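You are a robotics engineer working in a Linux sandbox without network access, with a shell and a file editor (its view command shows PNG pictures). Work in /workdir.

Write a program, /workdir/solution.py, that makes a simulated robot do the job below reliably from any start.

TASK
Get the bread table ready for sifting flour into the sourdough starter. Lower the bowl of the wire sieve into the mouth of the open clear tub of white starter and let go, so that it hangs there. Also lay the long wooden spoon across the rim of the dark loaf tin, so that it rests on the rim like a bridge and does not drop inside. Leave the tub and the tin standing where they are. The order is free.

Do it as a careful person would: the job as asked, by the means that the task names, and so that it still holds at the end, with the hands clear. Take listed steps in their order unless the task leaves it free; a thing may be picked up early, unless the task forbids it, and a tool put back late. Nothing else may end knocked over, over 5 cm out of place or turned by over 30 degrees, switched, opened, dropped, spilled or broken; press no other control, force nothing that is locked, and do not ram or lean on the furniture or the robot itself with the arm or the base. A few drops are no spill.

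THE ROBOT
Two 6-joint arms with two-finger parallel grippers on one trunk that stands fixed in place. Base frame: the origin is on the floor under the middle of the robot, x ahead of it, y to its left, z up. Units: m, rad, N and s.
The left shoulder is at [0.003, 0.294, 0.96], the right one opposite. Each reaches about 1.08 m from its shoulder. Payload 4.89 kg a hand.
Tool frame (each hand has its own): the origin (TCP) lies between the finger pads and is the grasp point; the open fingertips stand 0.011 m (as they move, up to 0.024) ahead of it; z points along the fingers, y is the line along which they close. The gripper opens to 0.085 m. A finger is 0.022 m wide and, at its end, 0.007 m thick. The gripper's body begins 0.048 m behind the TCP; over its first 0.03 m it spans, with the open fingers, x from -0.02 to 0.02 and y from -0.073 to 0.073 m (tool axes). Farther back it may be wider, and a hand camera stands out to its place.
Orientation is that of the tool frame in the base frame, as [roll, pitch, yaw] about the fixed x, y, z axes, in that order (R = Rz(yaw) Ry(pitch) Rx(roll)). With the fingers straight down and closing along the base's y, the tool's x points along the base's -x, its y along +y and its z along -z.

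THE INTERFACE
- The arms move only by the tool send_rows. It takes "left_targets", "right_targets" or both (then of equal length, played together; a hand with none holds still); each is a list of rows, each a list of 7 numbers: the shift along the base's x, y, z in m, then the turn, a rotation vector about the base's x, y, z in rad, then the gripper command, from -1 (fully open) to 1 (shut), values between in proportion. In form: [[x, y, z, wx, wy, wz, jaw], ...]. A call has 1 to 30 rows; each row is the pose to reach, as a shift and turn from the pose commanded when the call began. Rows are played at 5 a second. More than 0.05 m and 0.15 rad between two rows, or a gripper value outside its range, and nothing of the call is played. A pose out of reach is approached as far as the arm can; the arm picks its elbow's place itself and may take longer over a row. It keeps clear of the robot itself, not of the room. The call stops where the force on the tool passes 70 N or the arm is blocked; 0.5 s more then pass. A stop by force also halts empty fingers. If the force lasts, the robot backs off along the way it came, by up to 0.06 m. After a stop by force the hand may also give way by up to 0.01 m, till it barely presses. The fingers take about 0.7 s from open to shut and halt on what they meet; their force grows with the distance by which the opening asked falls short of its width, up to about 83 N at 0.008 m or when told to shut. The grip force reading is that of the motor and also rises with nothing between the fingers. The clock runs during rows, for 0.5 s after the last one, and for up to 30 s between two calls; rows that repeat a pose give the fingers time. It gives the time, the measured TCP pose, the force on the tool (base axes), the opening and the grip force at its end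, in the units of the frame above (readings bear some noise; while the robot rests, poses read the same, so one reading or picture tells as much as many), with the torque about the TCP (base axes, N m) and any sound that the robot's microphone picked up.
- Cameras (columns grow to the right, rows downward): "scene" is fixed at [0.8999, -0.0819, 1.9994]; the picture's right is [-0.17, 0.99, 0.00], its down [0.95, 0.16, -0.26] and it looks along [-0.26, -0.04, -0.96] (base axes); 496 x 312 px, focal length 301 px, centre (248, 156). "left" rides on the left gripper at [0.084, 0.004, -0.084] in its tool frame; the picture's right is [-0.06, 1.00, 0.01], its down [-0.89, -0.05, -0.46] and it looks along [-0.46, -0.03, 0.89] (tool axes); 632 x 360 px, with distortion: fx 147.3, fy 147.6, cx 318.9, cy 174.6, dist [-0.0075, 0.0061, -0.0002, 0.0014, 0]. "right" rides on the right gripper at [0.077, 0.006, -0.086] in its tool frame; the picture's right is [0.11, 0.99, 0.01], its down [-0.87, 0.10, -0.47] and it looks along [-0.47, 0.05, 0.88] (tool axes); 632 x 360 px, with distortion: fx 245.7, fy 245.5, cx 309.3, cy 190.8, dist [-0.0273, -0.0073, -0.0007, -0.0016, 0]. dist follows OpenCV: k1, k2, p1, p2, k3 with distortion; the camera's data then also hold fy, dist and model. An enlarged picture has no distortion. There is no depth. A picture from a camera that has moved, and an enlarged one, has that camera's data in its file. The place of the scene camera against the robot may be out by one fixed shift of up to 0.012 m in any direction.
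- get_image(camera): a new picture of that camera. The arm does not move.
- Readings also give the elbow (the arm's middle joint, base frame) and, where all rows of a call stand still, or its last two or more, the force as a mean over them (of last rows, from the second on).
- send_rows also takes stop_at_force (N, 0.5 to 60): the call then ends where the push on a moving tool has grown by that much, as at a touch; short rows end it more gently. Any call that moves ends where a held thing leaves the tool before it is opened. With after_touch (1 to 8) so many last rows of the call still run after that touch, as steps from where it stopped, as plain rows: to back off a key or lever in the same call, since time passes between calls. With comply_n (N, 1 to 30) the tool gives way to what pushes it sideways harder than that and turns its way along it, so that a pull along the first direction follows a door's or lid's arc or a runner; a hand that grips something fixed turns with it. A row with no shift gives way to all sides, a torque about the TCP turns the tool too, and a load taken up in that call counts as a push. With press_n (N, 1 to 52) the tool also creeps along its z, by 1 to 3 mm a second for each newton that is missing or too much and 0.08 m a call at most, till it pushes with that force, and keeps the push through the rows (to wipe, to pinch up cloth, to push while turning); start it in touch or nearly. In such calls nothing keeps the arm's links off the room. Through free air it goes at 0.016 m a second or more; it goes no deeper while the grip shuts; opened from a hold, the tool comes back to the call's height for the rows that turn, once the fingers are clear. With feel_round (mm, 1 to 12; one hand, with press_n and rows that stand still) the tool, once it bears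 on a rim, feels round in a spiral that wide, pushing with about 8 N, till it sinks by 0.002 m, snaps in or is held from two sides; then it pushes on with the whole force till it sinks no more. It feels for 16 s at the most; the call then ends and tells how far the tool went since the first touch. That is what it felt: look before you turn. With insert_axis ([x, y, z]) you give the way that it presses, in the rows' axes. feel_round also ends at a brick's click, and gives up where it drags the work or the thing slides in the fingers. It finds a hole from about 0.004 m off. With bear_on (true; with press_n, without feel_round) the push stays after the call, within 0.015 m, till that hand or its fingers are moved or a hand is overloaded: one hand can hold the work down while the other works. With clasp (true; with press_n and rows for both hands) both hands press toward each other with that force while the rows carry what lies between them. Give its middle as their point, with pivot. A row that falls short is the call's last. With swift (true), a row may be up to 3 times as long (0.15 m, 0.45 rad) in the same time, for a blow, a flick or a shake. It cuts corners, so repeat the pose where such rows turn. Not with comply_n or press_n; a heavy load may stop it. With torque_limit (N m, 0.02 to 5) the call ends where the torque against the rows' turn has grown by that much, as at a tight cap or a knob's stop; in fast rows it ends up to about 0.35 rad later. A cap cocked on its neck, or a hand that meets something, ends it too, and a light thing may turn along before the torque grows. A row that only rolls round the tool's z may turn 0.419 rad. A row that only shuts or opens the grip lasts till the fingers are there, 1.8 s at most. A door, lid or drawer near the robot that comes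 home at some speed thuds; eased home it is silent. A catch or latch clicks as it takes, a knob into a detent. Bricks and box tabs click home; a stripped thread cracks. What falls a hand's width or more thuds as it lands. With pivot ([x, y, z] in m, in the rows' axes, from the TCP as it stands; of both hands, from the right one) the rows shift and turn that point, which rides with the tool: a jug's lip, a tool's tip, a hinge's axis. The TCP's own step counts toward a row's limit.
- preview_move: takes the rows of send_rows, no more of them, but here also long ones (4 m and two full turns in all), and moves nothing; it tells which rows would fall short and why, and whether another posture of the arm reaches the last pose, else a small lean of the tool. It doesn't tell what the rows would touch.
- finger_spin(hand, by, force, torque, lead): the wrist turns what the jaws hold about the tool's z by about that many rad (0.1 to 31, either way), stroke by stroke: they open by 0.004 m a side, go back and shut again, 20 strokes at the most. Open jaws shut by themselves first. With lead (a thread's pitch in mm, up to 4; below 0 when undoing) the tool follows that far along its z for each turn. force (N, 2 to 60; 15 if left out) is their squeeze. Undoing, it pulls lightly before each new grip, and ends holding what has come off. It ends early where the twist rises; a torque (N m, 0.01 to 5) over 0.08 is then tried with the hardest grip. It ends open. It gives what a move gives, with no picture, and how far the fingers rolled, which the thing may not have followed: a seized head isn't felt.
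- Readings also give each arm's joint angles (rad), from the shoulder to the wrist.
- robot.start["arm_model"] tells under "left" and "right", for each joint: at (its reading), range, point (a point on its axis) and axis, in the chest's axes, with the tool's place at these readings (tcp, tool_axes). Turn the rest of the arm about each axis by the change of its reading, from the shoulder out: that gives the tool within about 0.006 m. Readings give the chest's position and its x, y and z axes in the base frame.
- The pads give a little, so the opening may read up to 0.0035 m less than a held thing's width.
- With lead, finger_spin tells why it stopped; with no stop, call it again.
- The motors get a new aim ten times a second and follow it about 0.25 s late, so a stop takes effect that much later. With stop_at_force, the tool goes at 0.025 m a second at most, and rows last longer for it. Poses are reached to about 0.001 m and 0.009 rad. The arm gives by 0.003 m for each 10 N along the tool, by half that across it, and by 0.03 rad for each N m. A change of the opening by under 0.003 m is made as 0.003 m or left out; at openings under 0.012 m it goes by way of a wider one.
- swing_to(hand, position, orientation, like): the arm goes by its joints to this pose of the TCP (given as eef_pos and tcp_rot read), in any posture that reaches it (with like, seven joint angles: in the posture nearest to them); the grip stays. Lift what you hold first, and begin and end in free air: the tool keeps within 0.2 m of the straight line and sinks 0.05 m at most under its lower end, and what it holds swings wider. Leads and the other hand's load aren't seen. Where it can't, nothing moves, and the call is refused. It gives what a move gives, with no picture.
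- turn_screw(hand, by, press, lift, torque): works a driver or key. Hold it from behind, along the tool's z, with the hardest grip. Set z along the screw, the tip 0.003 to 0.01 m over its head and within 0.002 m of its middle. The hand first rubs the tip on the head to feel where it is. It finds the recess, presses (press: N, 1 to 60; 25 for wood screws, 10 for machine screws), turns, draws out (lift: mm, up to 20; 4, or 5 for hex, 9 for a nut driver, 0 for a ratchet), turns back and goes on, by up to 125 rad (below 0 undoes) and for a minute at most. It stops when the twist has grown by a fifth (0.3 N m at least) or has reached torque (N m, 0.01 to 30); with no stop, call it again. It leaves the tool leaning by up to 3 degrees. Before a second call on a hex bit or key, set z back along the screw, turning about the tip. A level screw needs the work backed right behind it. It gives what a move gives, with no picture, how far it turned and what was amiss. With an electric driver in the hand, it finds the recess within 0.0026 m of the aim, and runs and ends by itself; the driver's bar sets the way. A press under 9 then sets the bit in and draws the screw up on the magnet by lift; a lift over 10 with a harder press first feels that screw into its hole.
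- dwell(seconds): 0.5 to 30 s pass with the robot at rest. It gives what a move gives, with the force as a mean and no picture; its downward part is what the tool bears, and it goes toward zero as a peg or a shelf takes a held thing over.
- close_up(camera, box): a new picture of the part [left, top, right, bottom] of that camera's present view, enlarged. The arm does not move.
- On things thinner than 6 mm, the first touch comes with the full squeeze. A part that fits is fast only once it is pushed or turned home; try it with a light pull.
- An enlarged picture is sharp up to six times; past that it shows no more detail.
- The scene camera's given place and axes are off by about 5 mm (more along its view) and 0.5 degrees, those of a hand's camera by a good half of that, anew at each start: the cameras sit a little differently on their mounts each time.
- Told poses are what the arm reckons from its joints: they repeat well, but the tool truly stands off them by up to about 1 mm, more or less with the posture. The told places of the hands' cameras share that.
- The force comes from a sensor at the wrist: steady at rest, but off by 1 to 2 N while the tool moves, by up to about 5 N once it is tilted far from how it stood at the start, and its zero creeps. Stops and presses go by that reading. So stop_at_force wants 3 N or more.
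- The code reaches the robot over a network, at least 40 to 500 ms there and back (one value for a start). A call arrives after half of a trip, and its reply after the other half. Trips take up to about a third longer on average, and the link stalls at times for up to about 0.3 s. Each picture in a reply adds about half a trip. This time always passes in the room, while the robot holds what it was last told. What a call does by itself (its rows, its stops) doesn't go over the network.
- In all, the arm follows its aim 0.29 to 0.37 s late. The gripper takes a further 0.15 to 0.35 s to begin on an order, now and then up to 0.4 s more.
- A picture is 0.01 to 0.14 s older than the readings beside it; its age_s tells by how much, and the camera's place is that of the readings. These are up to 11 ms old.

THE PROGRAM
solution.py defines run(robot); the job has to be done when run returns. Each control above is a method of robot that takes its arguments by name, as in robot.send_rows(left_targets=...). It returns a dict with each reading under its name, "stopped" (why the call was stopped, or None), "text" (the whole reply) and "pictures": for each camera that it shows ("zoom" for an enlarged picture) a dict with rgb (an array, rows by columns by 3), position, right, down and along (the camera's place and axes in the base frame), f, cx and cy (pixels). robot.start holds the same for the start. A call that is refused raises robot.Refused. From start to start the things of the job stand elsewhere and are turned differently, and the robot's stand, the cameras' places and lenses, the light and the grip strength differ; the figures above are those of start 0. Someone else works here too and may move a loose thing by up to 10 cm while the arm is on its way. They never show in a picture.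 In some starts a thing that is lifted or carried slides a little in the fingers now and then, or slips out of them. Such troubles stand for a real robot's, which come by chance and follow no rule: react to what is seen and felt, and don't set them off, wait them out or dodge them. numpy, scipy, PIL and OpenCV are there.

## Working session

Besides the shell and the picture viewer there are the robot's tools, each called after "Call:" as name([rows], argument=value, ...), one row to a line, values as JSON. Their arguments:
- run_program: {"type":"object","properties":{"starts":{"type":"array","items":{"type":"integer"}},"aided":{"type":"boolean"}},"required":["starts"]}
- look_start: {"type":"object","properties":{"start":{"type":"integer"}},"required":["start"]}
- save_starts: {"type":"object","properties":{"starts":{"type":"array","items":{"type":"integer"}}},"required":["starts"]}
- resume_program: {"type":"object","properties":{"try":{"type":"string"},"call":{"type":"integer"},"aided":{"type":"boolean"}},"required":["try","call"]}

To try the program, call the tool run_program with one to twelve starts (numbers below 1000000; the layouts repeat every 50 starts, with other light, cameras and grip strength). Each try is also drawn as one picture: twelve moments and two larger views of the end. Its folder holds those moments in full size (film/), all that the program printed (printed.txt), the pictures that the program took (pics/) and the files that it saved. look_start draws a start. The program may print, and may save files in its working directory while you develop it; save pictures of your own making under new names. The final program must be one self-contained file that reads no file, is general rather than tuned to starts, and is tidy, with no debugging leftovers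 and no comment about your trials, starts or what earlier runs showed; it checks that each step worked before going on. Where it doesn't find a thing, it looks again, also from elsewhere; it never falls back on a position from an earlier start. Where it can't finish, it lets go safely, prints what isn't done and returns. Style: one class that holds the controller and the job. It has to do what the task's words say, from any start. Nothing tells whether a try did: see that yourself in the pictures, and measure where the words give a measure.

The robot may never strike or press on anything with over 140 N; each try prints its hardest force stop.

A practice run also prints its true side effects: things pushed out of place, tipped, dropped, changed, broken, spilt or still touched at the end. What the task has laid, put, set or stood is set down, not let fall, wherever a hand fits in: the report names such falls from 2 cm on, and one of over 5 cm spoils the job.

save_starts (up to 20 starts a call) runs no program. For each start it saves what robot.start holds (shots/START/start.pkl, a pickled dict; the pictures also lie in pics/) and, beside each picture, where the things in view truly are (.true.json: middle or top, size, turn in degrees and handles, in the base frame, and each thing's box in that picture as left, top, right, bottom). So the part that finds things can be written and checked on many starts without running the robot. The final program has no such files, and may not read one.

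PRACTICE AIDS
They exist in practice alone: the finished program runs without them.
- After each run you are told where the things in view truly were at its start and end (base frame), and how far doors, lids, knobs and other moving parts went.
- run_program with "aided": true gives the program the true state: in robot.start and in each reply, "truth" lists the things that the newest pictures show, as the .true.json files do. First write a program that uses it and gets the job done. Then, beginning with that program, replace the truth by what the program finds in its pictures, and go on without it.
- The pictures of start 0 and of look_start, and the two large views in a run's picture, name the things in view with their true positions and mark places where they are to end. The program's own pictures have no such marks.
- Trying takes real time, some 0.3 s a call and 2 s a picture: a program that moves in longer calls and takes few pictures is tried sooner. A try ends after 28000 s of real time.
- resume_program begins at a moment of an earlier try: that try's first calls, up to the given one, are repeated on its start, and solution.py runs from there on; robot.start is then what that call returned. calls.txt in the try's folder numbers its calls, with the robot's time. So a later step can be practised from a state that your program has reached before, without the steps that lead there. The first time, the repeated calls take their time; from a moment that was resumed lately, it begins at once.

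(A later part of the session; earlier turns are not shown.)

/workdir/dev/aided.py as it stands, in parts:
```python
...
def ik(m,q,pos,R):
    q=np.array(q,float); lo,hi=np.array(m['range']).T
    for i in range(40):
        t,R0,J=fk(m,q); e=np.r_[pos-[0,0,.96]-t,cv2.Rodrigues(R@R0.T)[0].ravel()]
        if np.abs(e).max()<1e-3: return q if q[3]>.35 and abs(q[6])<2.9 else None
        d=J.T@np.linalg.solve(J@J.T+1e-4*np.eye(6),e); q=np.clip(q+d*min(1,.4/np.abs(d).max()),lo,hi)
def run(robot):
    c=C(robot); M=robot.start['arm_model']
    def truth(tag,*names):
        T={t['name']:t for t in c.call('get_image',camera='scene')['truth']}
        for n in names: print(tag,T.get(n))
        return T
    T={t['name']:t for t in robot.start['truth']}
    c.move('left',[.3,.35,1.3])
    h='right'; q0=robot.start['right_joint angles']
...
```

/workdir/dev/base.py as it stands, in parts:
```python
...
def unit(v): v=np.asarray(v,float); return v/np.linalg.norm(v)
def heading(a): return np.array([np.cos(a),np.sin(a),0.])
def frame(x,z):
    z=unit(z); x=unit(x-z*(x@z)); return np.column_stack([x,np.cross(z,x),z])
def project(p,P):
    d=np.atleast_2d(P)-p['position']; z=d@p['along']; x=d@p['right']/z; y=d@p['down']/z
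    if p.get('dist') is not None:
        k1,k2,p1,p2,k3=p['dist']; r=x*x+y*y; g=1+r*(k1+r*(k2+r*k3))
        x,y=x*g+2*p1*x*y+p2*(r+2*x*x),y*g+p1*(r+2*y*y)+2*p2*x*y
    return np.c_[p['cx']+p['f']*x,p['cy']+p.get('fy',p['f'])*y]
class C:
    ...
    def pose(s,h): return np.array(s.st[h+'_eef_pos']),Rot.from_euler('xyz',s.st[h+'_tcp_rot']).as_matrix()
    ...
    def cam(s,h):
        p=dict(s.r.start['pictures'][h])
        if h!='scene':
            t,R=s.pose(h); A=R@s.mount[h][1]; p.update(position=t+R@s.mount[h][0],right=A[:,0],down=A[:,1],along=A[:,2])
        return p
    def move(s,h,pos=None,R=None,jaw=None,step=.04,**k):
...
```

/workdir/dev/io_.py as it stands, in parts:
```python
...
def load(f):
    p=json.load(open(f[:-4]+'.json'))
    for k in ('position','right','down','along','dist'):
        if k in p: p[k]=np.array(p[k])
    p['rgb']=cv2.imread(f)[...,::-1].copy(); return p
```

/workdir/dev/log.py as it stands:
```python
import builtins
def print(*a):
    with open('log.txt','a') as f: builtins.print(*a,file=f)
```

View /workdir/dev/m1.png

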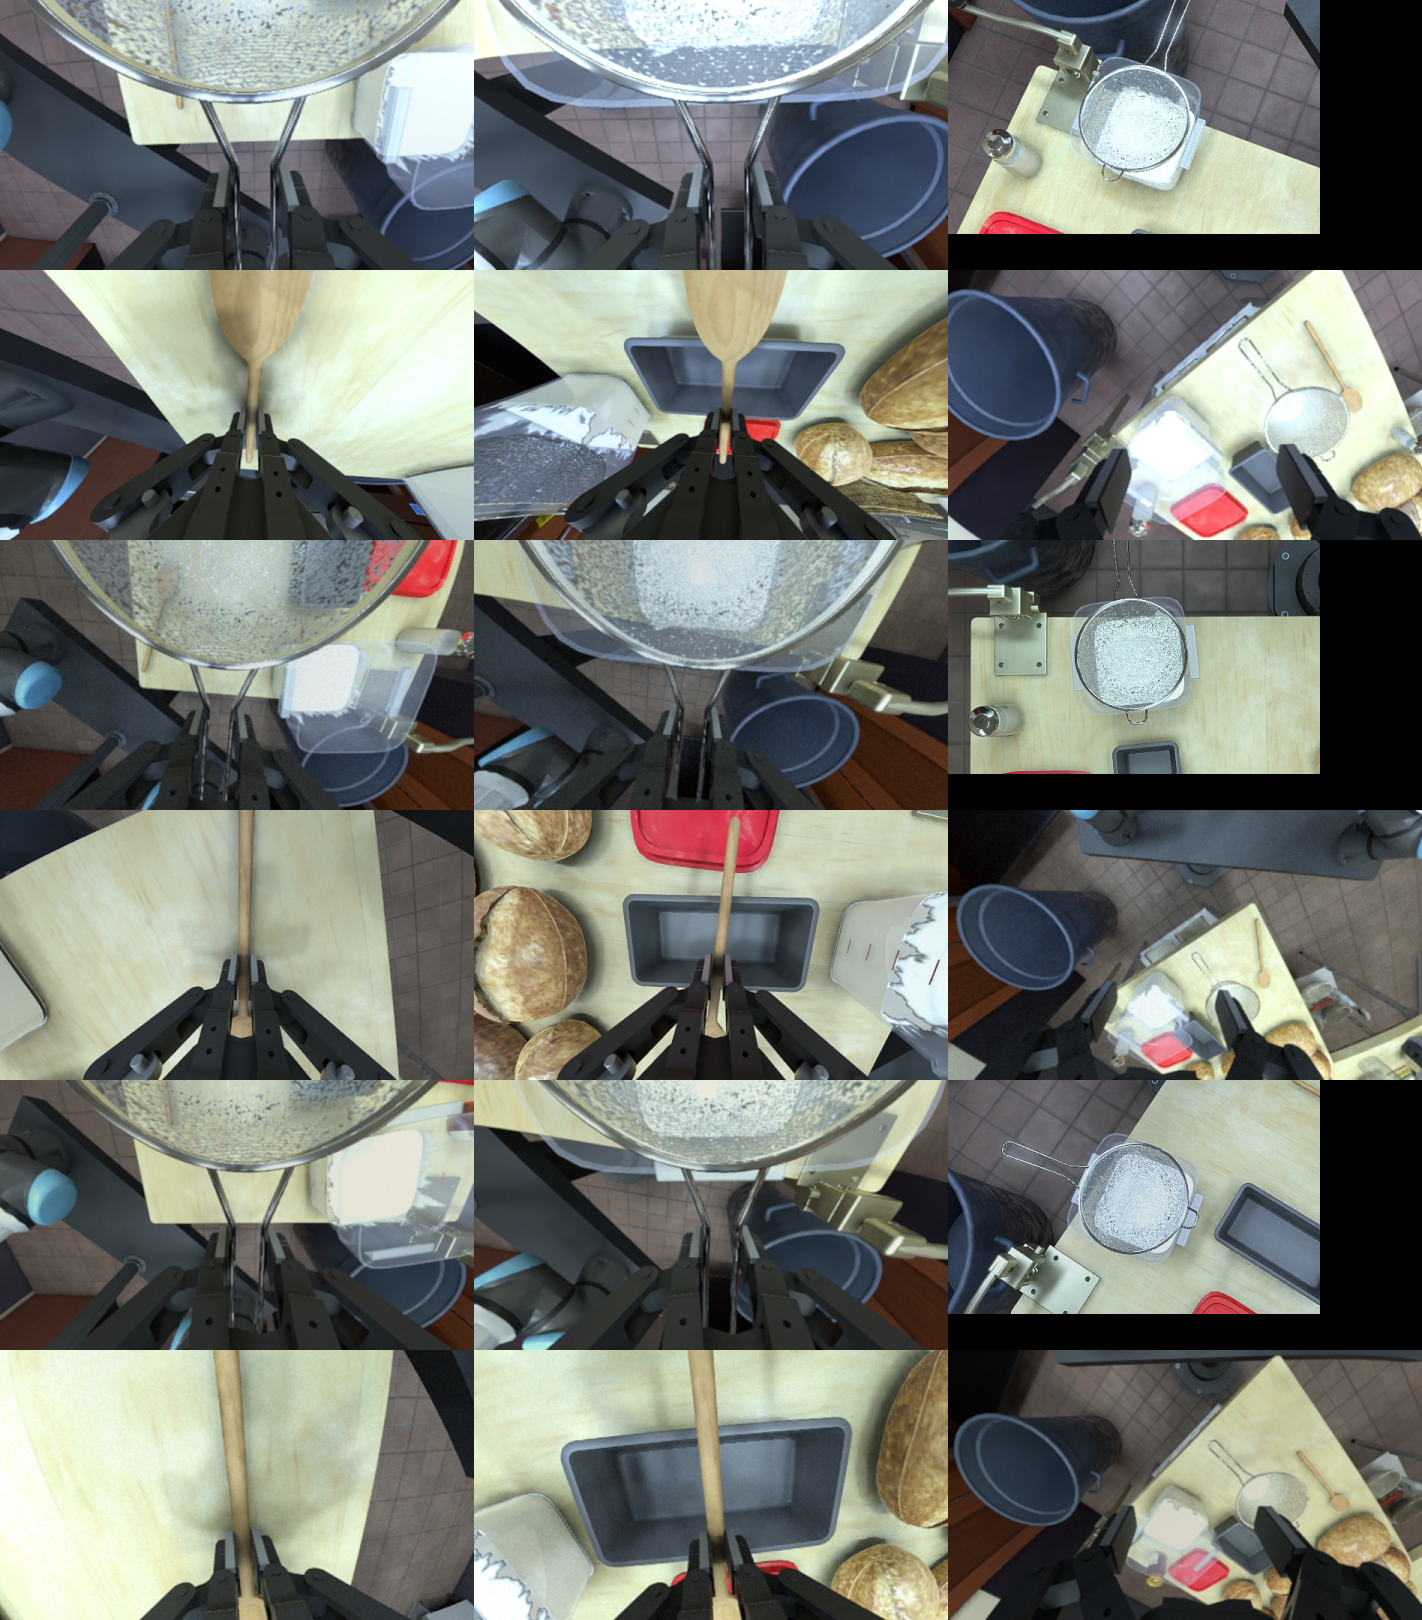

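```bash
cd /workdir; python3 - <<'E'
s=open('dev/aided.py').read()
head=s[:s.index('def run(robot)')]
open('dev/collect.py','w').write(head+'''
import pickle
def run(robot):
    D=[]
    try: run2(robot,D)
    finally: pickle.dump(D,open('data.pkl','wb'))
def run2(robot,D):
    c=C(robot); M=robot.start['arm_model']; T={t['name']:t for t in robot.start['truth']}; n=[0]
    old=c.call
    def call(name,**k): n[0]+=1; return old(name,**k)
    c.call=call
    def keep(tag,cam,r):
        T.update({t['name']:t for t in r['truth']}); k,p=list(r['pictures'].items())[0]
        D.append(dict(tag=tag,cam=cam,file='%03d_%s.png'%(n[0],k),truth=dict(T),pose={h:c.pose(h) for h in c.jaw},width={h:c.st[h+'_width'] for h in c.jaw}))
    def zoom(tag,cam,pts):
        p=c.cam(cam); uv=project(p,pts); H,W=p['rgb'].shape[:2]
        box=np.clip(np.r_[uv.min(0),uv.max(0)],0,[W,H,W,H]).astype(int).tolist()
        keep(tag,cam,c.call('close_up',camera=cam,box=box))
    def img(tag,cam): keep(tag,cam,c.call('get_image',camera=cam))
    def corners(name,m=.03):
        t=T[name]; R=frame(heading(np.radians(t['yaw'])),Z); e=np.array(t['size'])/2+[m,m,0]
        return np.array([t['centre']+R@(e*[np.cos(a),np.sin(a),z]) for a in np.arange(12)*np.pi/6 for z in (-1,1)])
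    def park(h):
        p=c.pose(h)[0]
        if p[2]<zt+.28: c.move(h,[p[0],p[1],zt+.3])
        c.move(h,[.3,.42 if h=='left' else -.42,zt+.42],frame(heading(np.pi),-Z),jaw=-1)
    def look(h,name,tag,dist=.34):
        t=T[name]; g=np.r_[t['centre'][:2],t['foot_top_z'][1]]; b=np.array(M[h]['point'][0]); f=unit((g-b)*[1,1,0])
        for tilt in (0,.15,.3,.45,.6,.75):
            R=frame(-f,f*np.sin(tilt)-Z*np.cos(tilt)); eye=g-dist*R@[-np.sin(.3),0,np.cos(.3)]
            P=[eye-R@c.mount[h][0]+R[:,1]*y for y in (-.075,.075)]
            if all(ik(M[h],c.st[h+'_joint angles'],p,R) is not None for p in P): break
        print('look',name,tilt)
        for i,p in enumerate(P): c.move(h,p,R,jaw=-1); zoom(tag+str(i),h,corners(name))
    zt=T['sieve']['foot_top_z'][0]
    park('left'); park('right')
    p=c.cam('scene'); H,W=p['rgb'].shape[:2]
    uv=project(p,np.array([[.62,-.05,zt+.05]+.52*heading(a) for a in np.arange(16)*np.pi/8])); lo=np.clip(uv.min(0),0,[W,H]); hi=np.clip(uv.max(0),0,[W,H])
    img('full','scene')
    for i in range(2):
        for j in range(3):
            a=lo+(hi-lo)*[i/2,j/3]-5; b=lo+(hi-lo)*[(i+1)/2,(j+1)/3]+5
            keep('tile','scene',c.call('close_up',camera='scene',box=np.clip(np.r_[a,b],0,[W,H,W,H]).astype(int).tolist()))
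    for name in ('sieve','starter tub','wooden spoon','loaf tin'): zoom(name.split()[-1]+'S','scene',corners(name,.04))
    h='right'; q0=robot.start['right_joint angles']
    look(h,'starter tub','tub',.32); look(h,'sieve','sieve')
    def sv(T):
        t=T['sieve']; s=t['size'][1]/.175; a=np.radians(t['yaw']); d=heading(a); tl=.1
        x=d*np.cos(tl)-Z*np.sin(tl); S=frame(x,Z-x*x[2])
        o=np.array(t['centre'])-.065*s*d; o[2]=t['foot_top_z'][0]+.085*s
        return o,S,s
    o,S,s=sv(T); b=T['starter tub']; best=None
    for flip in (1,-1):
      for tilt in (0,.3,-.3):
        G=frame(np.array([flip,0,0.]),-Z)@Rot.from_euler('y',tilt).as_matrix(); g=np.array([.147*s,0,.002])
        q=ik(M[h],q0,o+S@g+.1*Z,S@G)
        if q is None: continue
        for k in range(4):
            P=frame(heading(np.radians(b['yaw']+90*k)),Z); m=np.r_[b['centre'][:2],b['foot_top_z'][1]]
            q2=ik(M[h],q,m+P@g+.13*Z,P@G)
            if q2 is None: continue
            cost=abs(q2[6]-q[6])+abs(tilt)*3+(flip>0)-min(q[3],q2[3],1.2)
            if best is None or cost<best[0]: best=cost,G,g,k,flip,tilt
    _,G,g,k,flip,tilt=best; print('plan',k,flip,tilt)
    c.move(h,o+S@g+.22*Z,S@G); img('sieve_above',h); o,S,s=sv(T)
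    c.move(h,o+S@g+.07*Z,S@G,jaw=-.2); img('sieve_hover',h); o,S,s=sv(T)
    c.move(h,o+S@g+.05*Z,S@G); c.move(h,o+S@g,S@G,stop_at_force=6); img('sieve_at',h); c.move(h,jaw=1); img('sieve_shut',h)
    b=T['starter tub']; P=frame(heading(np.radians(b['yaw']+90*k)),Z); m=np.r_[b['centre'][:2],b['foot_top_z'][1]]
    p=o+S@g; p[2]=m[2]+.13; r=c.move(h,p,step=.03); img('sieve_lifted',h)
    if r[h+'_width']>.01:
        r=c.move(h,m+P@g+.13*Z,P@G,step=.03); img('sieve_over',h); zoom('sieve_overS','scene',np.vstack([corners('sieve'),corners('starter tub')]))
    if r[h+'_width']>.01:
        b=T['starter tub']; m=np.r_[b['centre'][:2],b['foot_top_z'][1]]
        off=P@np.r_[np.random.default_rng().uniform(-.013,.013,2),0]; print('OFF',(P.T@off).round(4)); m=m+off
        c.move(h,m+P@g+.11*Z,P@G); c.move(h,m+P@g-.02*Z,P@G,stop_at_force=4); img('sieve_set',h); print('SETZ',round((c.pose(h)[0]-m-P@g)[2],4))
    c.move(h,jaw=-.3); c.move(h,c.pose(h)[0]+.1*Z); park(h); img('mid','scene'); zoom('hungS','scene',np.vstack([corners('sieve'),corners('starter tub')]))
    look(h,'sieve','hung',.3); park(h)
    h='left'; q0=robot.start['left_joint angles']
    zoom('tinW','scene',corners('loaf tin',.12))
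    look(h,'loaf tin','tin'); look(h,'wooden spoon','spoon')
    def sp(T):
        t=T['wooden spoon']; return np.r_[t['centre'][:2],t['foot_top_z'][0]],frame(heading(np.radians(t['yaw'])),Z)
    o,S=sp(T); b=T['loaf tin']; best=None
    for flip in (1,-1):
      for tilt in (0,.3,-.3,.5,-.5):
        G=frame(np.array([flip,0,0.]),-Z)@Rot.from_euler('y',tilt).as_matrix(); g=np.array([.02,0,.0275])
        q=ik(M[h],q0,o+S@g+.15*Z,S@G)
        if q is None: continue
        for k in (1,3):
            P=frame(heading(np.radians(b['yaw']+90*k)),Z); m=np.r_[b['centre'][:2],b['foot_top_z'][1]]
            q2=ik(M[h],q,m+P@g+.1*Z,P@G)
            if q2 is None: continue
            cost=abs(q2[6]-q[6])+abs(tilt)*8-min(q[3],q2[3],1.2)
            if best is None or cost<best[0]: best=cost,G,g,k,flip,tilt
    if best is None: print('no plan'); return
    _,G,g,k,flip,tilt=best; print('plan',k,flip,tilt)
    c.move(h,o+S@g+.17*Z,S@G); img('spoon_above',h); o,S=sp(T)
    c.move(h,o+S@g+.06*Z,S@G,jaw=0); img('spoon_hover',h); o,S=sp(T)
    c.move(h,o+S@g+.03*Z,S@G); c.move(h,o+S@g-.02*Z,S@G,stop_at_force=4); print('TOUCHZ',tilt,round(c.pose(h)[0][2]-zt,4)); c.move(h,c.pose(h)[0]+.004*Z); img('spoon_at',h); c.move(h,jaw=1); img('spoon_shut',h)
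    b=T['loaf tin']; P=frame(heading(np.radians(b['yaw']+90*k)),Z); m=np.r_[b['centre'][:2],b['foot_top_z'][1]]
    r=c.move(h,o+S@g+.17*Z,step=.03); img('spoon_lifted',h)
    if r[h+'_width']>.004:
        r=c.move(h,m+P@g+.1*Z,P@G,step=.03); img('spoon_over',h)
    if r[h+'_width']>.004:
        b=T['loaf tin']; m=np.r_[b['centre'][:2],b['foot_top_z'][1]]
        c.move(h,m+P@g+.04*Z,P@G); c.move(h,m+P@g-.02*Z,P@G,stop_at_force=4); img('spoon_set',h)
    c.move(h,jaw=0); c.move(h,c.pose(h)[0]+.1*Z); look(h,'wooden spoon','laid'); park(h); zoom('laidS','scene',corners('loaf tin',.12))
''')
E
cat dev/log.py dev/base.py dev/collect.py > solution.py
```

```text
(no output)
```

Call:
run_program(starts=[13,14], aided=true)

```text
start 13: the program ran to its end; ended at 112 s after 82 calls; force stops 0; side effects: tub was pushed out of place; picture: runs/008_start13/film.png
truly, at the start (base frame, m): sieve middle [0.61, -0.085, 0.847], turned -137.0 degrees; starter tub middle [0.697, -0.285, 0.894], turned 54.0 degrees; wooden spoon middle [0.416, 0.019, 0.812], turned 34.0 degrees; loaf tin middle [0.833, -0.081, 0.837], turned -137.0 degrees; bag of sugar middle [0.656, 0.19, 0.873], turned 161.0 degrees
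truly, at the end (base frame, m): sieve middle [0.683, -0.322, 0.962], turned -155.0 degrees; starter tub middle [0.739, -0.297, 0.894], turned 22.0 degrees; wooden spoon middle [0.835, -0.081, 0.877], turned 132.0 degrees; loaf tin middle [0.833, -0.081, 0.837], turned -137.0 degrees
truly, parts that move: can opener crank turns from 0 (shut) to 360 (open) degrees: 0 at the start, 0 to 0 on the way, 0 at the end; can opener post slides from 0 (shut) to 185 (open) mm: -0 at the start, -0 to -0 on the way, -0 at the end

start 14: the program ran to its end; ended at 110 s after 82 calls; force stops 0; side effects: none; picture: runs/008_start14/film.png
truly, at the start (base frame, m): sieve middle [0.618, -0.114, 0.843], turned -140.0 degrees; starter tub middle [0.662, -0.362, 0.89], turned -48.0 degrees; wooden spoon middle [0.411, 0.031, 0.808], turned 36.0 degrees; loaf tin middle [0.839, -0.12, 0.834], turned -140.0 degrees
truly, at the end (base frame, m): sieve middle [0.617, -0.399, 0.958], turned -139.0 degrees; starter tub middle [0.663, -0.36, 0.89], turned -48.0 degrees; wooden spoon middle [0.839, -0.119, 0.875], turned 129.0 degrees; loaf tin middle [0.839, -0.12, 0.834], turned -140.0 degrees
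truly, parts that move: can opener crank turns from 0 (shut) to 360 (open) degrees: 0 at the start, 0 to 0 on the way, 0 at the end; can opener post slides from 0 (shut) to 184 (open) mm: -0 at the start, -0 to -0 on the way, -0 at the end
```

```bash
cd /workdir; F='s/the force on the tool changed.*got/TOUCH/'; sed "$F" runs/008_start13/log.txt | head -26; grep -A3 OFF runs/008_start14/log.txt | sed "$F"; grep TOUCHZ runs/008*/log.txt; python3 -c "
import pickle
for d in pickle.load(open('runs/008_start13/data.pkl','rb'))[10:24]: print(d['tag'],d['file'],d['truth']['starter tub']['centre'],d['truth']['starter tub']['yaw'])
"; ls runs/008_start13/pics | grep png | tr '\n' ' '
```

```text
move left [0.3   0.42  1.224] err [-0.0006 -0.0006  0.0003] 0.0055 None F [-0.2, -0.1, -0.3] T [0.05, -0.01, 0.04] w 0.0851 0.0 t 2.5
move right [ 0.3   -0.42   1.224] err [ 0.     -0.0002 -0.0004] 0.0007 None F [0.0, -0.5, 0.1] T [0.08, 0.01, 0.01] w 0.0851 0.0 t 5.3
look starter tub 0
move right [ 0.697 -0.365  1.209] err [-0.0003  0.0001  0.0012] 0.006 None F [-0.1, -0.3, -0.1] T [0.05, -0.01, 0.0] w 0.0851 0.0 t 12.6
move right [ 0.666 -0.218  1.209] err [-0.0006 -0.0005 -0.0011] 0.0103 None F [0.3, -0.4, -0.2] T [0.06, 0.02, 0.0] w 0.0851 0.0 t 14.5
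look sieve 0
move right [ 0.632 -0.163  1.134] err [ 0.0017 -0.0002 -0.0003] 0.0086 None F [-0.5, -0.2, 0.3] T [0.03, -0.07, 0.01] w 0.0851 0.1 t 17.0
move right [ 0.554 -0.035  1.134] err [-0.0006  0.001   0.0003] 0.0036 None F [-0.2, 0.0, 0.2] T [0.02, -0.03, 0.01] w 0.0851 0.0 t 18.9
plan 2 -1 0
move right [ 0.557 -0.135  1.089] err [-0.0001 -0.001   0.0003] 0.0039 None F [-0.2, 0.2, 0.0] T [-0.03, 0.0, 0.0] w 0.0851 0.0 t 24.9
move right [ 0.557 -0.135  0.939] err [ 0.0003  0.0007 -0.0001] 0.0049 None F [0.0, -0.1, 0.7] T [0.01, 0.0, 0.01] w 0.0511 0.0 t 26.8
move right [ 0.557 -0.135  0.919] err [-0.0005 -0.0006  0.    ] 0.008 None F [-0.3, 0.3, 0.4] T [-0.05, -0.03, 0.0] w 0.0511 0.1 t 28.1
move right [ 0.557 -0.135  0.869] err [ 0.0009 -0.     -0.0005] 0.0048 None F [-0.6, -0.4, 0.3] T [0.05, -0.09, 0.02] w 0.0511 0.1 t 30.9
move right [ 0.557 -0.135  0.869] err [0.     0.0001 0.0003] 0.0 None F [-0.6, -0.5, 0.4] T [0.04, -0.1, -0.01] w 0.0236 86.0 t 33.0
move right [ 0.557 -0.135  1.114] err [-0.001  -0.0002  0.0005] 0.004 None F [-0.2, -0.2, -1.4] T [-0.05, 0.05, -0.01] w 0.0236 85.1 t 35.9
move right [ 0.619 -0.392  1.116] err [ 0.0001  0.0006 -0.0001] 0.0022 None F [-0.5, 0.3, -1.1] T [-0.12, 0.0, 0.0] w 0.0236 85.2 t 38.8
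OFF [ 0.0028 -0.0054  0.    ]
move right [ 0.614 -0.391  1.096] err [ 0.0005 -0.0003 -0.0003] 0.0016 None F [-0.1, 0.0, -0.4] T [-0.08, 0.06, 0.02] w 0.0236 85.9 t 40.4
move right [ 0.614 -0.391  0.966] err [0.0007 0.0008 0.0349] 0.0041 stopped in row 4 (right hand): TOUCH F [1.6, 1.8, -0.7] T [-0.08, 0.04, -0.01] w 0.0236 85.5 t 45.4
SETZ 0.0149
move right [ 0.614 -0.39   1.001] err [-0.0009 -0.0004  0.0001] 0.0 None F [0.0, 0.1, 0.4] T [-0.01, 0.01, 0.01] w 0.0553 0.1 t 47.2
move right [ 0.613 -0.39   1.101] err [-0.0004 -0.0003  0.0003] 0.0014 None F [0.2, 0.1, -0.2] T [0.0, 0.03, 0.0] w 0.0553 0.1 t 48.6
move right [ 0.3   -0.42   1.224] err [ 0.0004  0.     -0.0004] 0.0043 None F [0.0, -0.3, 0.0] T [0.04, 0.01, 0.0] w 0.0851 0.1 t 52.8
look sieve 0
move right [ 0.659 -0.412  1.23 ] err [0.0004 0.0006 0.0002] 0.005 None F [-0.2, 0.1, 0.8] T [-0.02, -0.01, 0.0] w 0.0851 0.0 t 56.1
move right [ 0.637 -0.263  1.23 ] err [ 0.0003 -0.0005 -0.    ] 0.004 None F [0.0, -0.1, 0.2] T [0.02, -0.01, 0.01] w 0.0851 0.1 t 58.0
OFF [-0.0098 -0.0063  0.    ]
move right [ 0.568 -0.438  1.091] err [0.0008 0.0004 0.0002] 0.004 None F [0.2, 0.8, -0.5] T [-0.2, 0.11, 0.02] w 0.0237 46.4 t 38.9
move right [ 0.568 -0.438  0.961] err [0.     0.0003 0.0445] 0.002 stopped in row 3 (right hand): TOUCH F [0.1, -0.3, -0.8] T [-0.05, 0.11, 0.0] w 0.0237 46.4 t 43.4
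SETZ 0.0245
runs/008_start13/log.txt:TOUCHZ 0.3 0.0247
runs/008_start14/log.txt:TOUCHZ 0.3 0.0245
tinS 013_zoom.png [0.697, -0.285, 0.894] 54.0
tub0 015_zoom.png [0.697, -0.285, 0.894] 54.0
tub1 017_zoom.png [0.697, -0.285, 0.894] 54.0
sieve0 019_zoom.png [0.697, -0.285, 0.894] 54.0
sieve1 021_zoom.png [0.697, -0.285, 0.894] 54.0
sieve_above 023_right.png [0.697, -0.285, 0.894] 54.0
sieve_hover 025_right.png [0.697, -0.285, 0.894] 54.0
sieve_at 028_right.png [0.697, -0.285, 0.894] 54.0
sieve_shut 030_right.png [0.697, -0.285, 0.894] 54.0
sieve_lifted 032_right.png [0.697, -0.285, 0.894] 54.0
sieve_over 034_right.png [0.697, -0.285, 0.894] 54.0
sieve_overS 035_zoom.png [0.697, -0.285, 0.894] 54.0
sieve_set 038_right.png [0.697, -0.285, 0.894] 54.0
mid 042_scene.png [0.697, -0.285, 0.894] 54.0
000_left.png 000_right.png 000_scene.png 004_scene.png 005_zoom.png 006_zoom.png 007_zoom.png 008_zoom.png 009_zoom.png 010_zoom.png 011_zoom.png 012_zoom.png 013_zoom.png 014_zoom.png 017_zoom.png 019_zoom.png 021_zoom.png 024_zoom.png 027_right.png 029_right.png 033_right.png 035_right.png 038_right.png 040_right.png 041_zoom.png 045_right.png 050_scene.png 051_zoom.png 053_zoom.png 055_zoom.png 058_zoom.png 061_zoom.png 063_zoom.png 066_zoom.png 068_zoom.png 071_left.png 073_left.png 078_left.png 080_left.png 083_left.png 085_left.png 089_left.png 095_zoom.png 097_zoom.png 100_zoom.png 
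```

View /workdir/runs/008_start13/film.png

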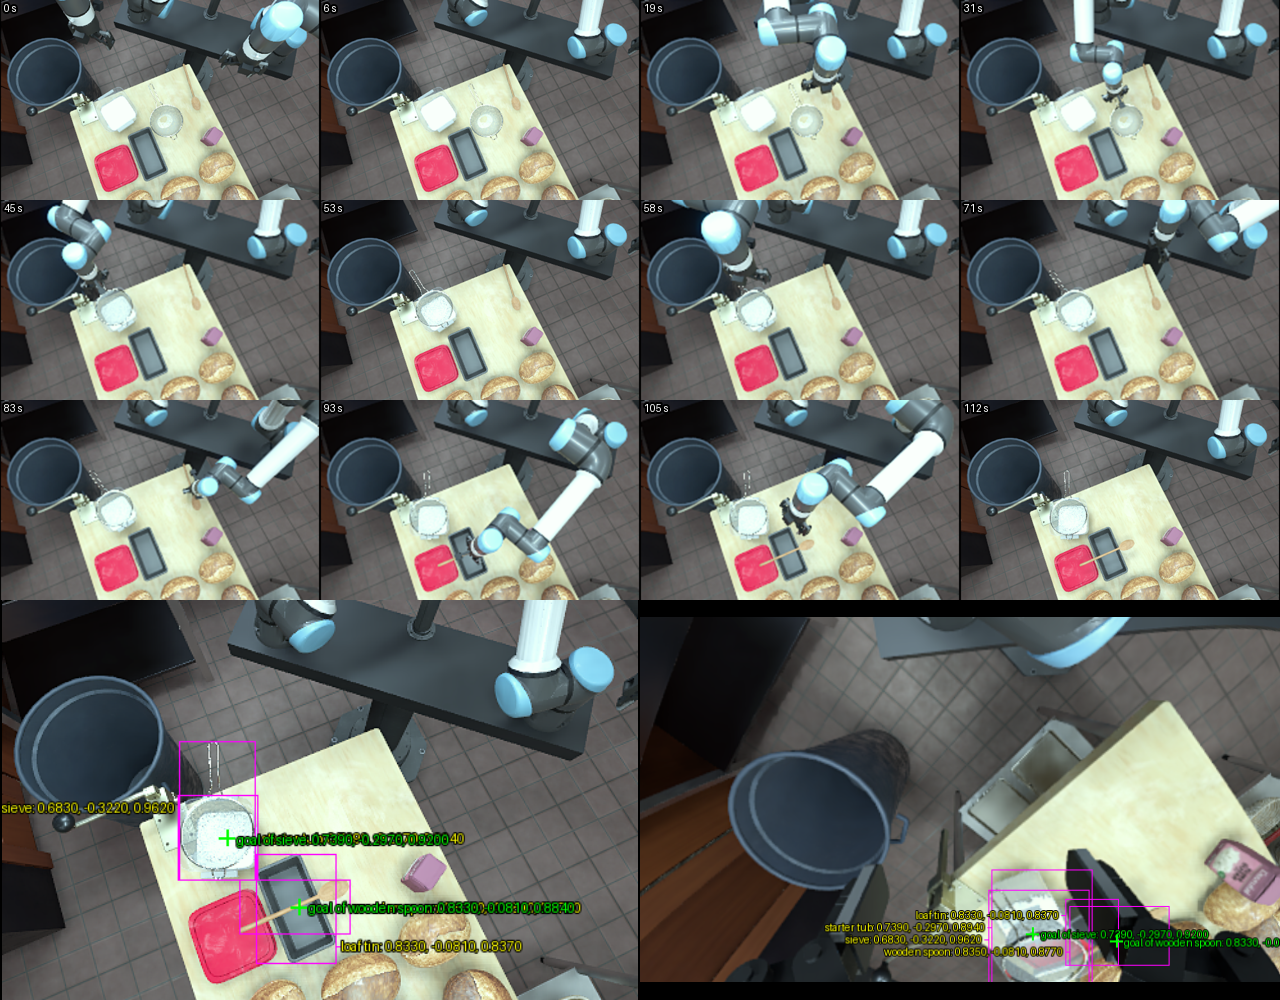

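```bash
cd /workdir; sed -i "s|        r=c.move(h,m+P@g+.1\*Z,P@G,step=.03); img('spoon_over',h)|        c.move(h,None,P@G); r=c.move(h,m+P@g+.1*Z,P@G,step=.03); img('spoon_over',h)|" dev/collect.py; cat dev/log.py dev/base.py dev/collect.py > solution.py; grep -c "c.move(h,None,P@G)" solution.py
```

```text
1
```

Call:
run_program(starts=[15,16,17,18,19,20,21,22,23,24,25,26], aided=true)

```text
start 15: the program ran to its end; ended at 96 s after 77 calls; force stops 0; side effects: none; picture: runs/009_start15/film.png
truly, at the start (base frame, m): sieve middle [0.507, -0.044, 0.974], turned -141.0 degrees; starter tub middle [0.647, -0.348, 1.028], turned -34.0 degrees; wooden spoon middle [0.476, 0.153, 0.933], turned 27.0 degrees; loaf tin middle [0.764, -0.054, 0.959], turned -141.0 degrees
truly, at the end (base frame, m): sieve middle [0.507, -0.044, 0.974], turned -141.0 degrees; starter tub middle [0.647, -0.348, 1.028], turned -34.0 degrees; wooden spoon middle [0.881, -0.196, 0.975], turned -54.0 degrees; loaf tin middle [0.764, -0.054, 0.959], turned -141.0 degrees
truly, parts that move: can opener crank turns from 0 (shut) to 360 (open) degrees: 0 at the start, 0 to 0 on the way, 0 at the end

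start 16: the program ran to its end; ended at 114 s after 84 calls; force stops 0; side effects: none; picture: runs/009_start16/film.png
truly, at the start (base frame, m): sieve middle [0.457, -0.028, 0.829], turned -144.0 degrees; starter tub middle [0.61, -0.337, 0.876], turned -143.0 degrees; wooden spoon middle [0.479, 0.151, 0.794], turned 37.0 degrees; loaf tin middle [0.768, -0.036, 0.82], turned 47.0 degrees
truly, at the end (base frame, m): sieve middle [0.565, -0.381, 0.944], turned -137.0 degrees; starter tub middle [0.61, -0.338, 0.876], turned -143.0 degrees; wooden spoon middle [0.767, -0.037, 0.86], turned -43.0 degrees; loaf tin middle [0.768, -0.036, 0.82], turned 47.0 degrees
truly, parts that move: can opener crank turns from 0 (shut) to 360 (open) degrees: 0 at the start, 0 to 0 on the way, 0 at the end; can opener post slides from 0 (shut) to 185 (open) mm: -0 at the start, -0 to -0 on the way, -0 at the end

start 17: the program ran to its end; ended at 137 s after 83 calls; force stops 0; side effects: none; picture: runs/009_start17/film.png
truly, at the start (base frame, m): sieve middle [0.558, 0.033, 0.947], turned -131.0 degrees; starter tub middle [0.758, -0.256, 1.0], turned -128.0 degrees; wooden spoon middle [0.439, 0.15, 0.907], turned -131.0 degrees; loaf tin middle [0.806, 0.065, 0.934], turned -131.0 degrees
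truly, at the end (base frame, m): sieve middle [0.717, -0.312, 1.076], turned -129.0 degrees; starter tub middle [0.758, -0.256, 1.0], turned -128.0 degrees; wooden spoon middle [0.807, 0.068, 0.976], turned 139.0 degrees; loaf tin middle [0.806, 0.065, 0.934], turned -131.0 degrees
truly, parts that move: can opener crank turns from 0 (shut) to 360 (open) degrees: 0 at the start, 0 to 0 on the way, 0 at the end; can opener post slides from 0 (shut) to 208 (open) mm: -0 at the start, -0 to -0 on the way, -0 at the end

start 18: the program ran to its end; ended at 110 s after 83 calls; force stops 0; side effects: none; picture: runs/009_start18/film.png
truly, at the start (base frame, m): sieve middle [0.603, 0.004, 0.872], turned -134.0 degrees; starter tub middle [0.709, -0.258, 0.92], turned 30.0 degrees; wooden spoon middle [0.478, 0.08, 0.835], turned -124.0 degrees; loaf tin middle [0.834, 0.02, 0.862], turned -134.0 degrees
truly, at the end (base frame, m): sieve middle [0.651, -0.284, 0.992], turned -153.0 degrees; starter tub middle [0.708, -0.257, 0.92], turned 30.0 degrees; wooden spoon middle [0.835, 0.021, 0.904], turned 136.0 degrees; loaf tin middle [0.834, 0.02, 0.862], turned -134.0 degrees
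truly, parts that move: can opener crank turns from 0 (shut) to 360 (open) degrees: 0 at the start, 0 to 0 on the way, 0 at the end; can opener post slides from 0 (shut) to 192 (open) mm: -0 at the start, -0 to -0 on the way, -0 at the end

start 19: the program ran to its end; ended at 115 s after 83 calls; force stops 0; side effects: none; picture: runs/009_start19/film.png
truly, at the start (base frame, m): sieve middle [0.537, -0.057, 0.886], turned -141.0 degrees; starter tub middle [0.666, -0.374, 0.936], turned -84.0 degrees; wooden spoon middle [0.427, 0.037, 0.849], turned -149.0 degrees; loaf tin middle [0.77, -0.07, 0.876], turned -141.0 degrees; lid middle [0.643, 0.175, 0.93], turned -171.0 degrees
truly, at the end (base frame, m): sieve middle [0.601, -0.377, 1.007], turned -176.0 degrees; starter tub middle [0.666, -0.374, 0.936], turned -84.0 degrees; wooden spoon middle [0.77, -0.071, 0.917], turned 129.0 degrees; loaf tin middle [0.771, -0.07, 0.876], turned -141.0 degrees
truly, parts that move: can opener crank turns from 0 (shut) to 360 (open) degrees: 0 at the start, 0 to 0 on the way, 0 at the end; can opener post slides from 0 (shut) to 194 (open) mm: -0 at the start, -0 to -0 on the way, -0 at the end

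start 20: the program ran to its end; ended at 132 s after 83 calls; force stops 0; side effects: none; picture: runs/009_start20/film.png
truly, at the start (base frame, m): sieve middle [0.548, 0.067, 0.873], turned -134.0 degrees; starter tub middle [0.647, -0.218, 0.921], turned -78.0 degrees; wooden spoon middle [0.439, 0.215, 0.835], turned 60.0 degrees; loaf tin middle [0.776, 0.085, 0.86], turned -134.0 degrees; lid middle [0.612, 0.305, 0.916], turned 144.0 degrees; honey jar middle [0.612, 0.305, 0.874], turned 144.0 degrees
truly, at the end (base frame, m): sieve middle [0.585, -0.236, 0.991], turned -168.0 degrees; starter tub middle [0.647, -0.219, 0.921], turned -78.0 degrees; wooden spoon middle [0.777, 0.087, 0.897], turned 136.0 degrees; loaf tin middle [0.777, 0.085, 0.86], turned -134.0 degrees
truly, parts that move: can opener crank turns from 0 (shut) to 360 (open) degrees: 0 at the start, 0 to 0 on the way, 0 at the end; can opener post slides from 0 (shut) to 190 (open) mm: -0 at the start, -0 to -0 on the way, -0 at the end

start 21: the program ran to its end; ended at 97 s after 83 calls; force stops 0; side effects: none; picture: runs/009_start21/film.png
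truly, at the start (base frame, m): sieve middle [0.584, 0.016, 0.964], turned -129.0 degrees; starter tub middle [0.741, -0.249, 1.018], turned -159.0 degrees; wooden spoon middle [0.492, 0.207, 0.923], turned 49.0 degrees; loaf tin middle [0.838, 0.058, 0.952], turned -129.0 degrees
truly, at the end (base frame, m): sieve middle [0.676, -0.27, 1.097], turned -160.0 degrees; starter tub middle [0.741, -0.249, 1.018], turned -159.0 degrees; wooden spoon middle [0.838, 0.058, 0.996], turned -39.0 degrees; loaf tin middle [0.838, 0.058, 0.952], turned -129.0 degrees
truly, parts that move: can opener crank turns from 0 (shut) to 360 (open) degrees: 0 at the start, 0 to 0 on the way, 0 at the end; can opener post slides from 0 (shut) to 213 (open) mm: -0 at the start, -0 to -0 on the way, -0 at the end

start 22: the program ran to its end; ended at 95 s after 83 calls; force stops 0; side effects: none; picture: runs/009_start22/film.png
truly, at the start (base frame, m): sieve middle [0.556, -0.088, 0.862], turned -141.0 degrees; starter tub middle [0.62, -0.352, 0.91], turned -56.0 degrees; wooden spoon middle [0.447, 0.08, 0.826], turned -146.0 degrees; loaf tin middle [0.785, -0.099, 0.853], turned -141.0 degrees; sugar pourer middle [0.69, 0.126, 0.883], turned -129.0 degrees
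truly, at the end (base frame, m): sieve middle [0.569, -0.385, 0.981], turned -146.0 degrees; starter tub middle [0.621, -0.351, 0.91], turned -56.0 degrees; wooden spoon middle [0.785, -0.1, 0.896], turned 129.0 degrees; loaf tin middle [0.785, -0.099, 0.853], turned -141.0 degrees
truly, parts that move: can opener crank turns from 0 (shut) to 360 (open) degrees: 0 at the start, 0 to 0 on the way, 0 at the end; can opener post slides from 0 (shut) to 190 (open) mm: -0 at the start, -0 to -0 on the way, -0 at the end

start 23: the program ran to its end; ended at 129 s after 83 calls; force stops 0; side effects: none; picture: runs/009_start23/film.png
truly, at the start (base frame, m): sieve middle [0.556, -0.045, 0.863], turned 42.0 degrees; starter tub middle [0.709, -0.211, 0.91], turned -130.0 degrees; wooden spoon middle [0.466, 0.071, 0.826], turned 49.0 degrees; loaf tin middle [0.753, 0.116, 0.85], turned -39.0 degrees
truly, at the end (base frame, m): sieve middle [0.746, -0.159, 0.98], turned 51.0 degrees; starter tub middle [0.71, -0.211, 0.91], turned -130.0 degrees; wooden spoon middle [0.753, 0.116, 0.886], turned 51.0 degrees; loaf tin middle [0.753, 0.115, 0.85], turned -39.0 degrees
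truly, parts that move: can opener crank turns from 0 (shut) to 360 (open) degrees: 0 at the start, 0 to 0 on the way, 0 at the end; can opener post slides from 0 (shut) to 188 (open) mm: -0 at the start, -0 to -0 on the way, -0 at the end

start 24: the program ran to its end; ended at 103 s after 77 calls; force stops 0; side effects: none; picture: runs/009_start24/film.png
truly, at the start (base frame, m): sieve middle [0.486, -0.074, 0.848], turned -141.0 degrees; starter tub middle [0.565, -0.283, 0.895], turned -144.0 degrees; wooden spoon middle [0.437, 0.083, 0.811], turned -138.0 degrees; loaf tin middle [0.712, -0.086, 0.836], turned -141.0 degrees
truly, at the end (base frame, m): sieve middle [0.482, -0.076, 0.848], turned -142.0 degrees; starter tub middle [0.565, -0.283, 0.895], turned -144.0 degrees; wooden spoon middle [0.648, -0.038, 0.888], turned 138.0 degrees; loaf tin middle [0.712, -0.086, 0.836], turned -141.0 degrees
truly, parts that move: can opener crank turns from 0 (shut) to 360 (open) degrees: 0 at the start, 0 to 0 on the way, 0 at the end

start 25: the program ran to its end; ended at 94 s after 78 calls; force stops 0; side effects: none; picture: runs/009_start25/film.png
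truly, at the start (base frame, m): sieve middle [0.585, -0.042, 0.935], turned -138.0 degrees; starter tub middle [0.667, -0.305, 0.988], turned -132.0 degrees; wooden spoon middle [0.488, 0.134, 0.895], turned 37.0 degrees; loaf tin middle [0.836, -0.038, 0.925], turned -138.0 degrees
truly, at the end (base frame, m): sieve middle [0.618, -0.356, 1.065], turned -132.0 degrees; starter tub middle [0.667, -0.305, 0.988], turned -132.0 degrees; wooden spoon middle [0.509, 0.043, 0.895], turned 33.0 degrees; loaf tin middle [0.836, -0.038, 0.925], turned -138.0 degrees
truly, parts that move: can opener crank turns from 0 (shut) to 360 (open) degrees: 0 at the start, 0 to 0 on the way, 0 at the end; can opener post slides from 0 (shut) to 209 (open) mm: -0 at the start, -0 to -0 on the way, -0 at the end

start 26: the program ran to its end; ended at 97 s after 83 calls; force stops 0; side effects: none; picture: runs/009_start26/film.png
truly, at the start (base frame, m): sieve middle [0.582, -0.052, 0.866], turned -136.0 degrees; starter tub middle [0.676, -0.279, 0.915], turned 119.0 degrees; wooden spoon middle [0.551, 0.197, 0.829], turned -146.0 degrees; loaf tin middle [0.812, -0.043, 0.854], turned -136.0 degrees
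truly, at the end (base frame, m): sieve middle [0.623, -0.314, 0.985], turned -150.0 degrees; starter tub middle [0.676, -0.279, 0.915], turned 119.0 degrees; wooden spoon middle [0.813, -0.043, 0.893], turned 133.0 degrees; loaf tin middle [0.812, -0.043, 0.854], turned -136.0 degrees
truly, parts that move: can opener crank turns from 0 (shut) to 360 (open) degrees: 0 at the start, 0 to 0 on the way, 0 at the end; can opener post slides from 0 (shut) to 191 (open) mm: -0 at the start, -0 to -0 on the way, -0 at the end
```

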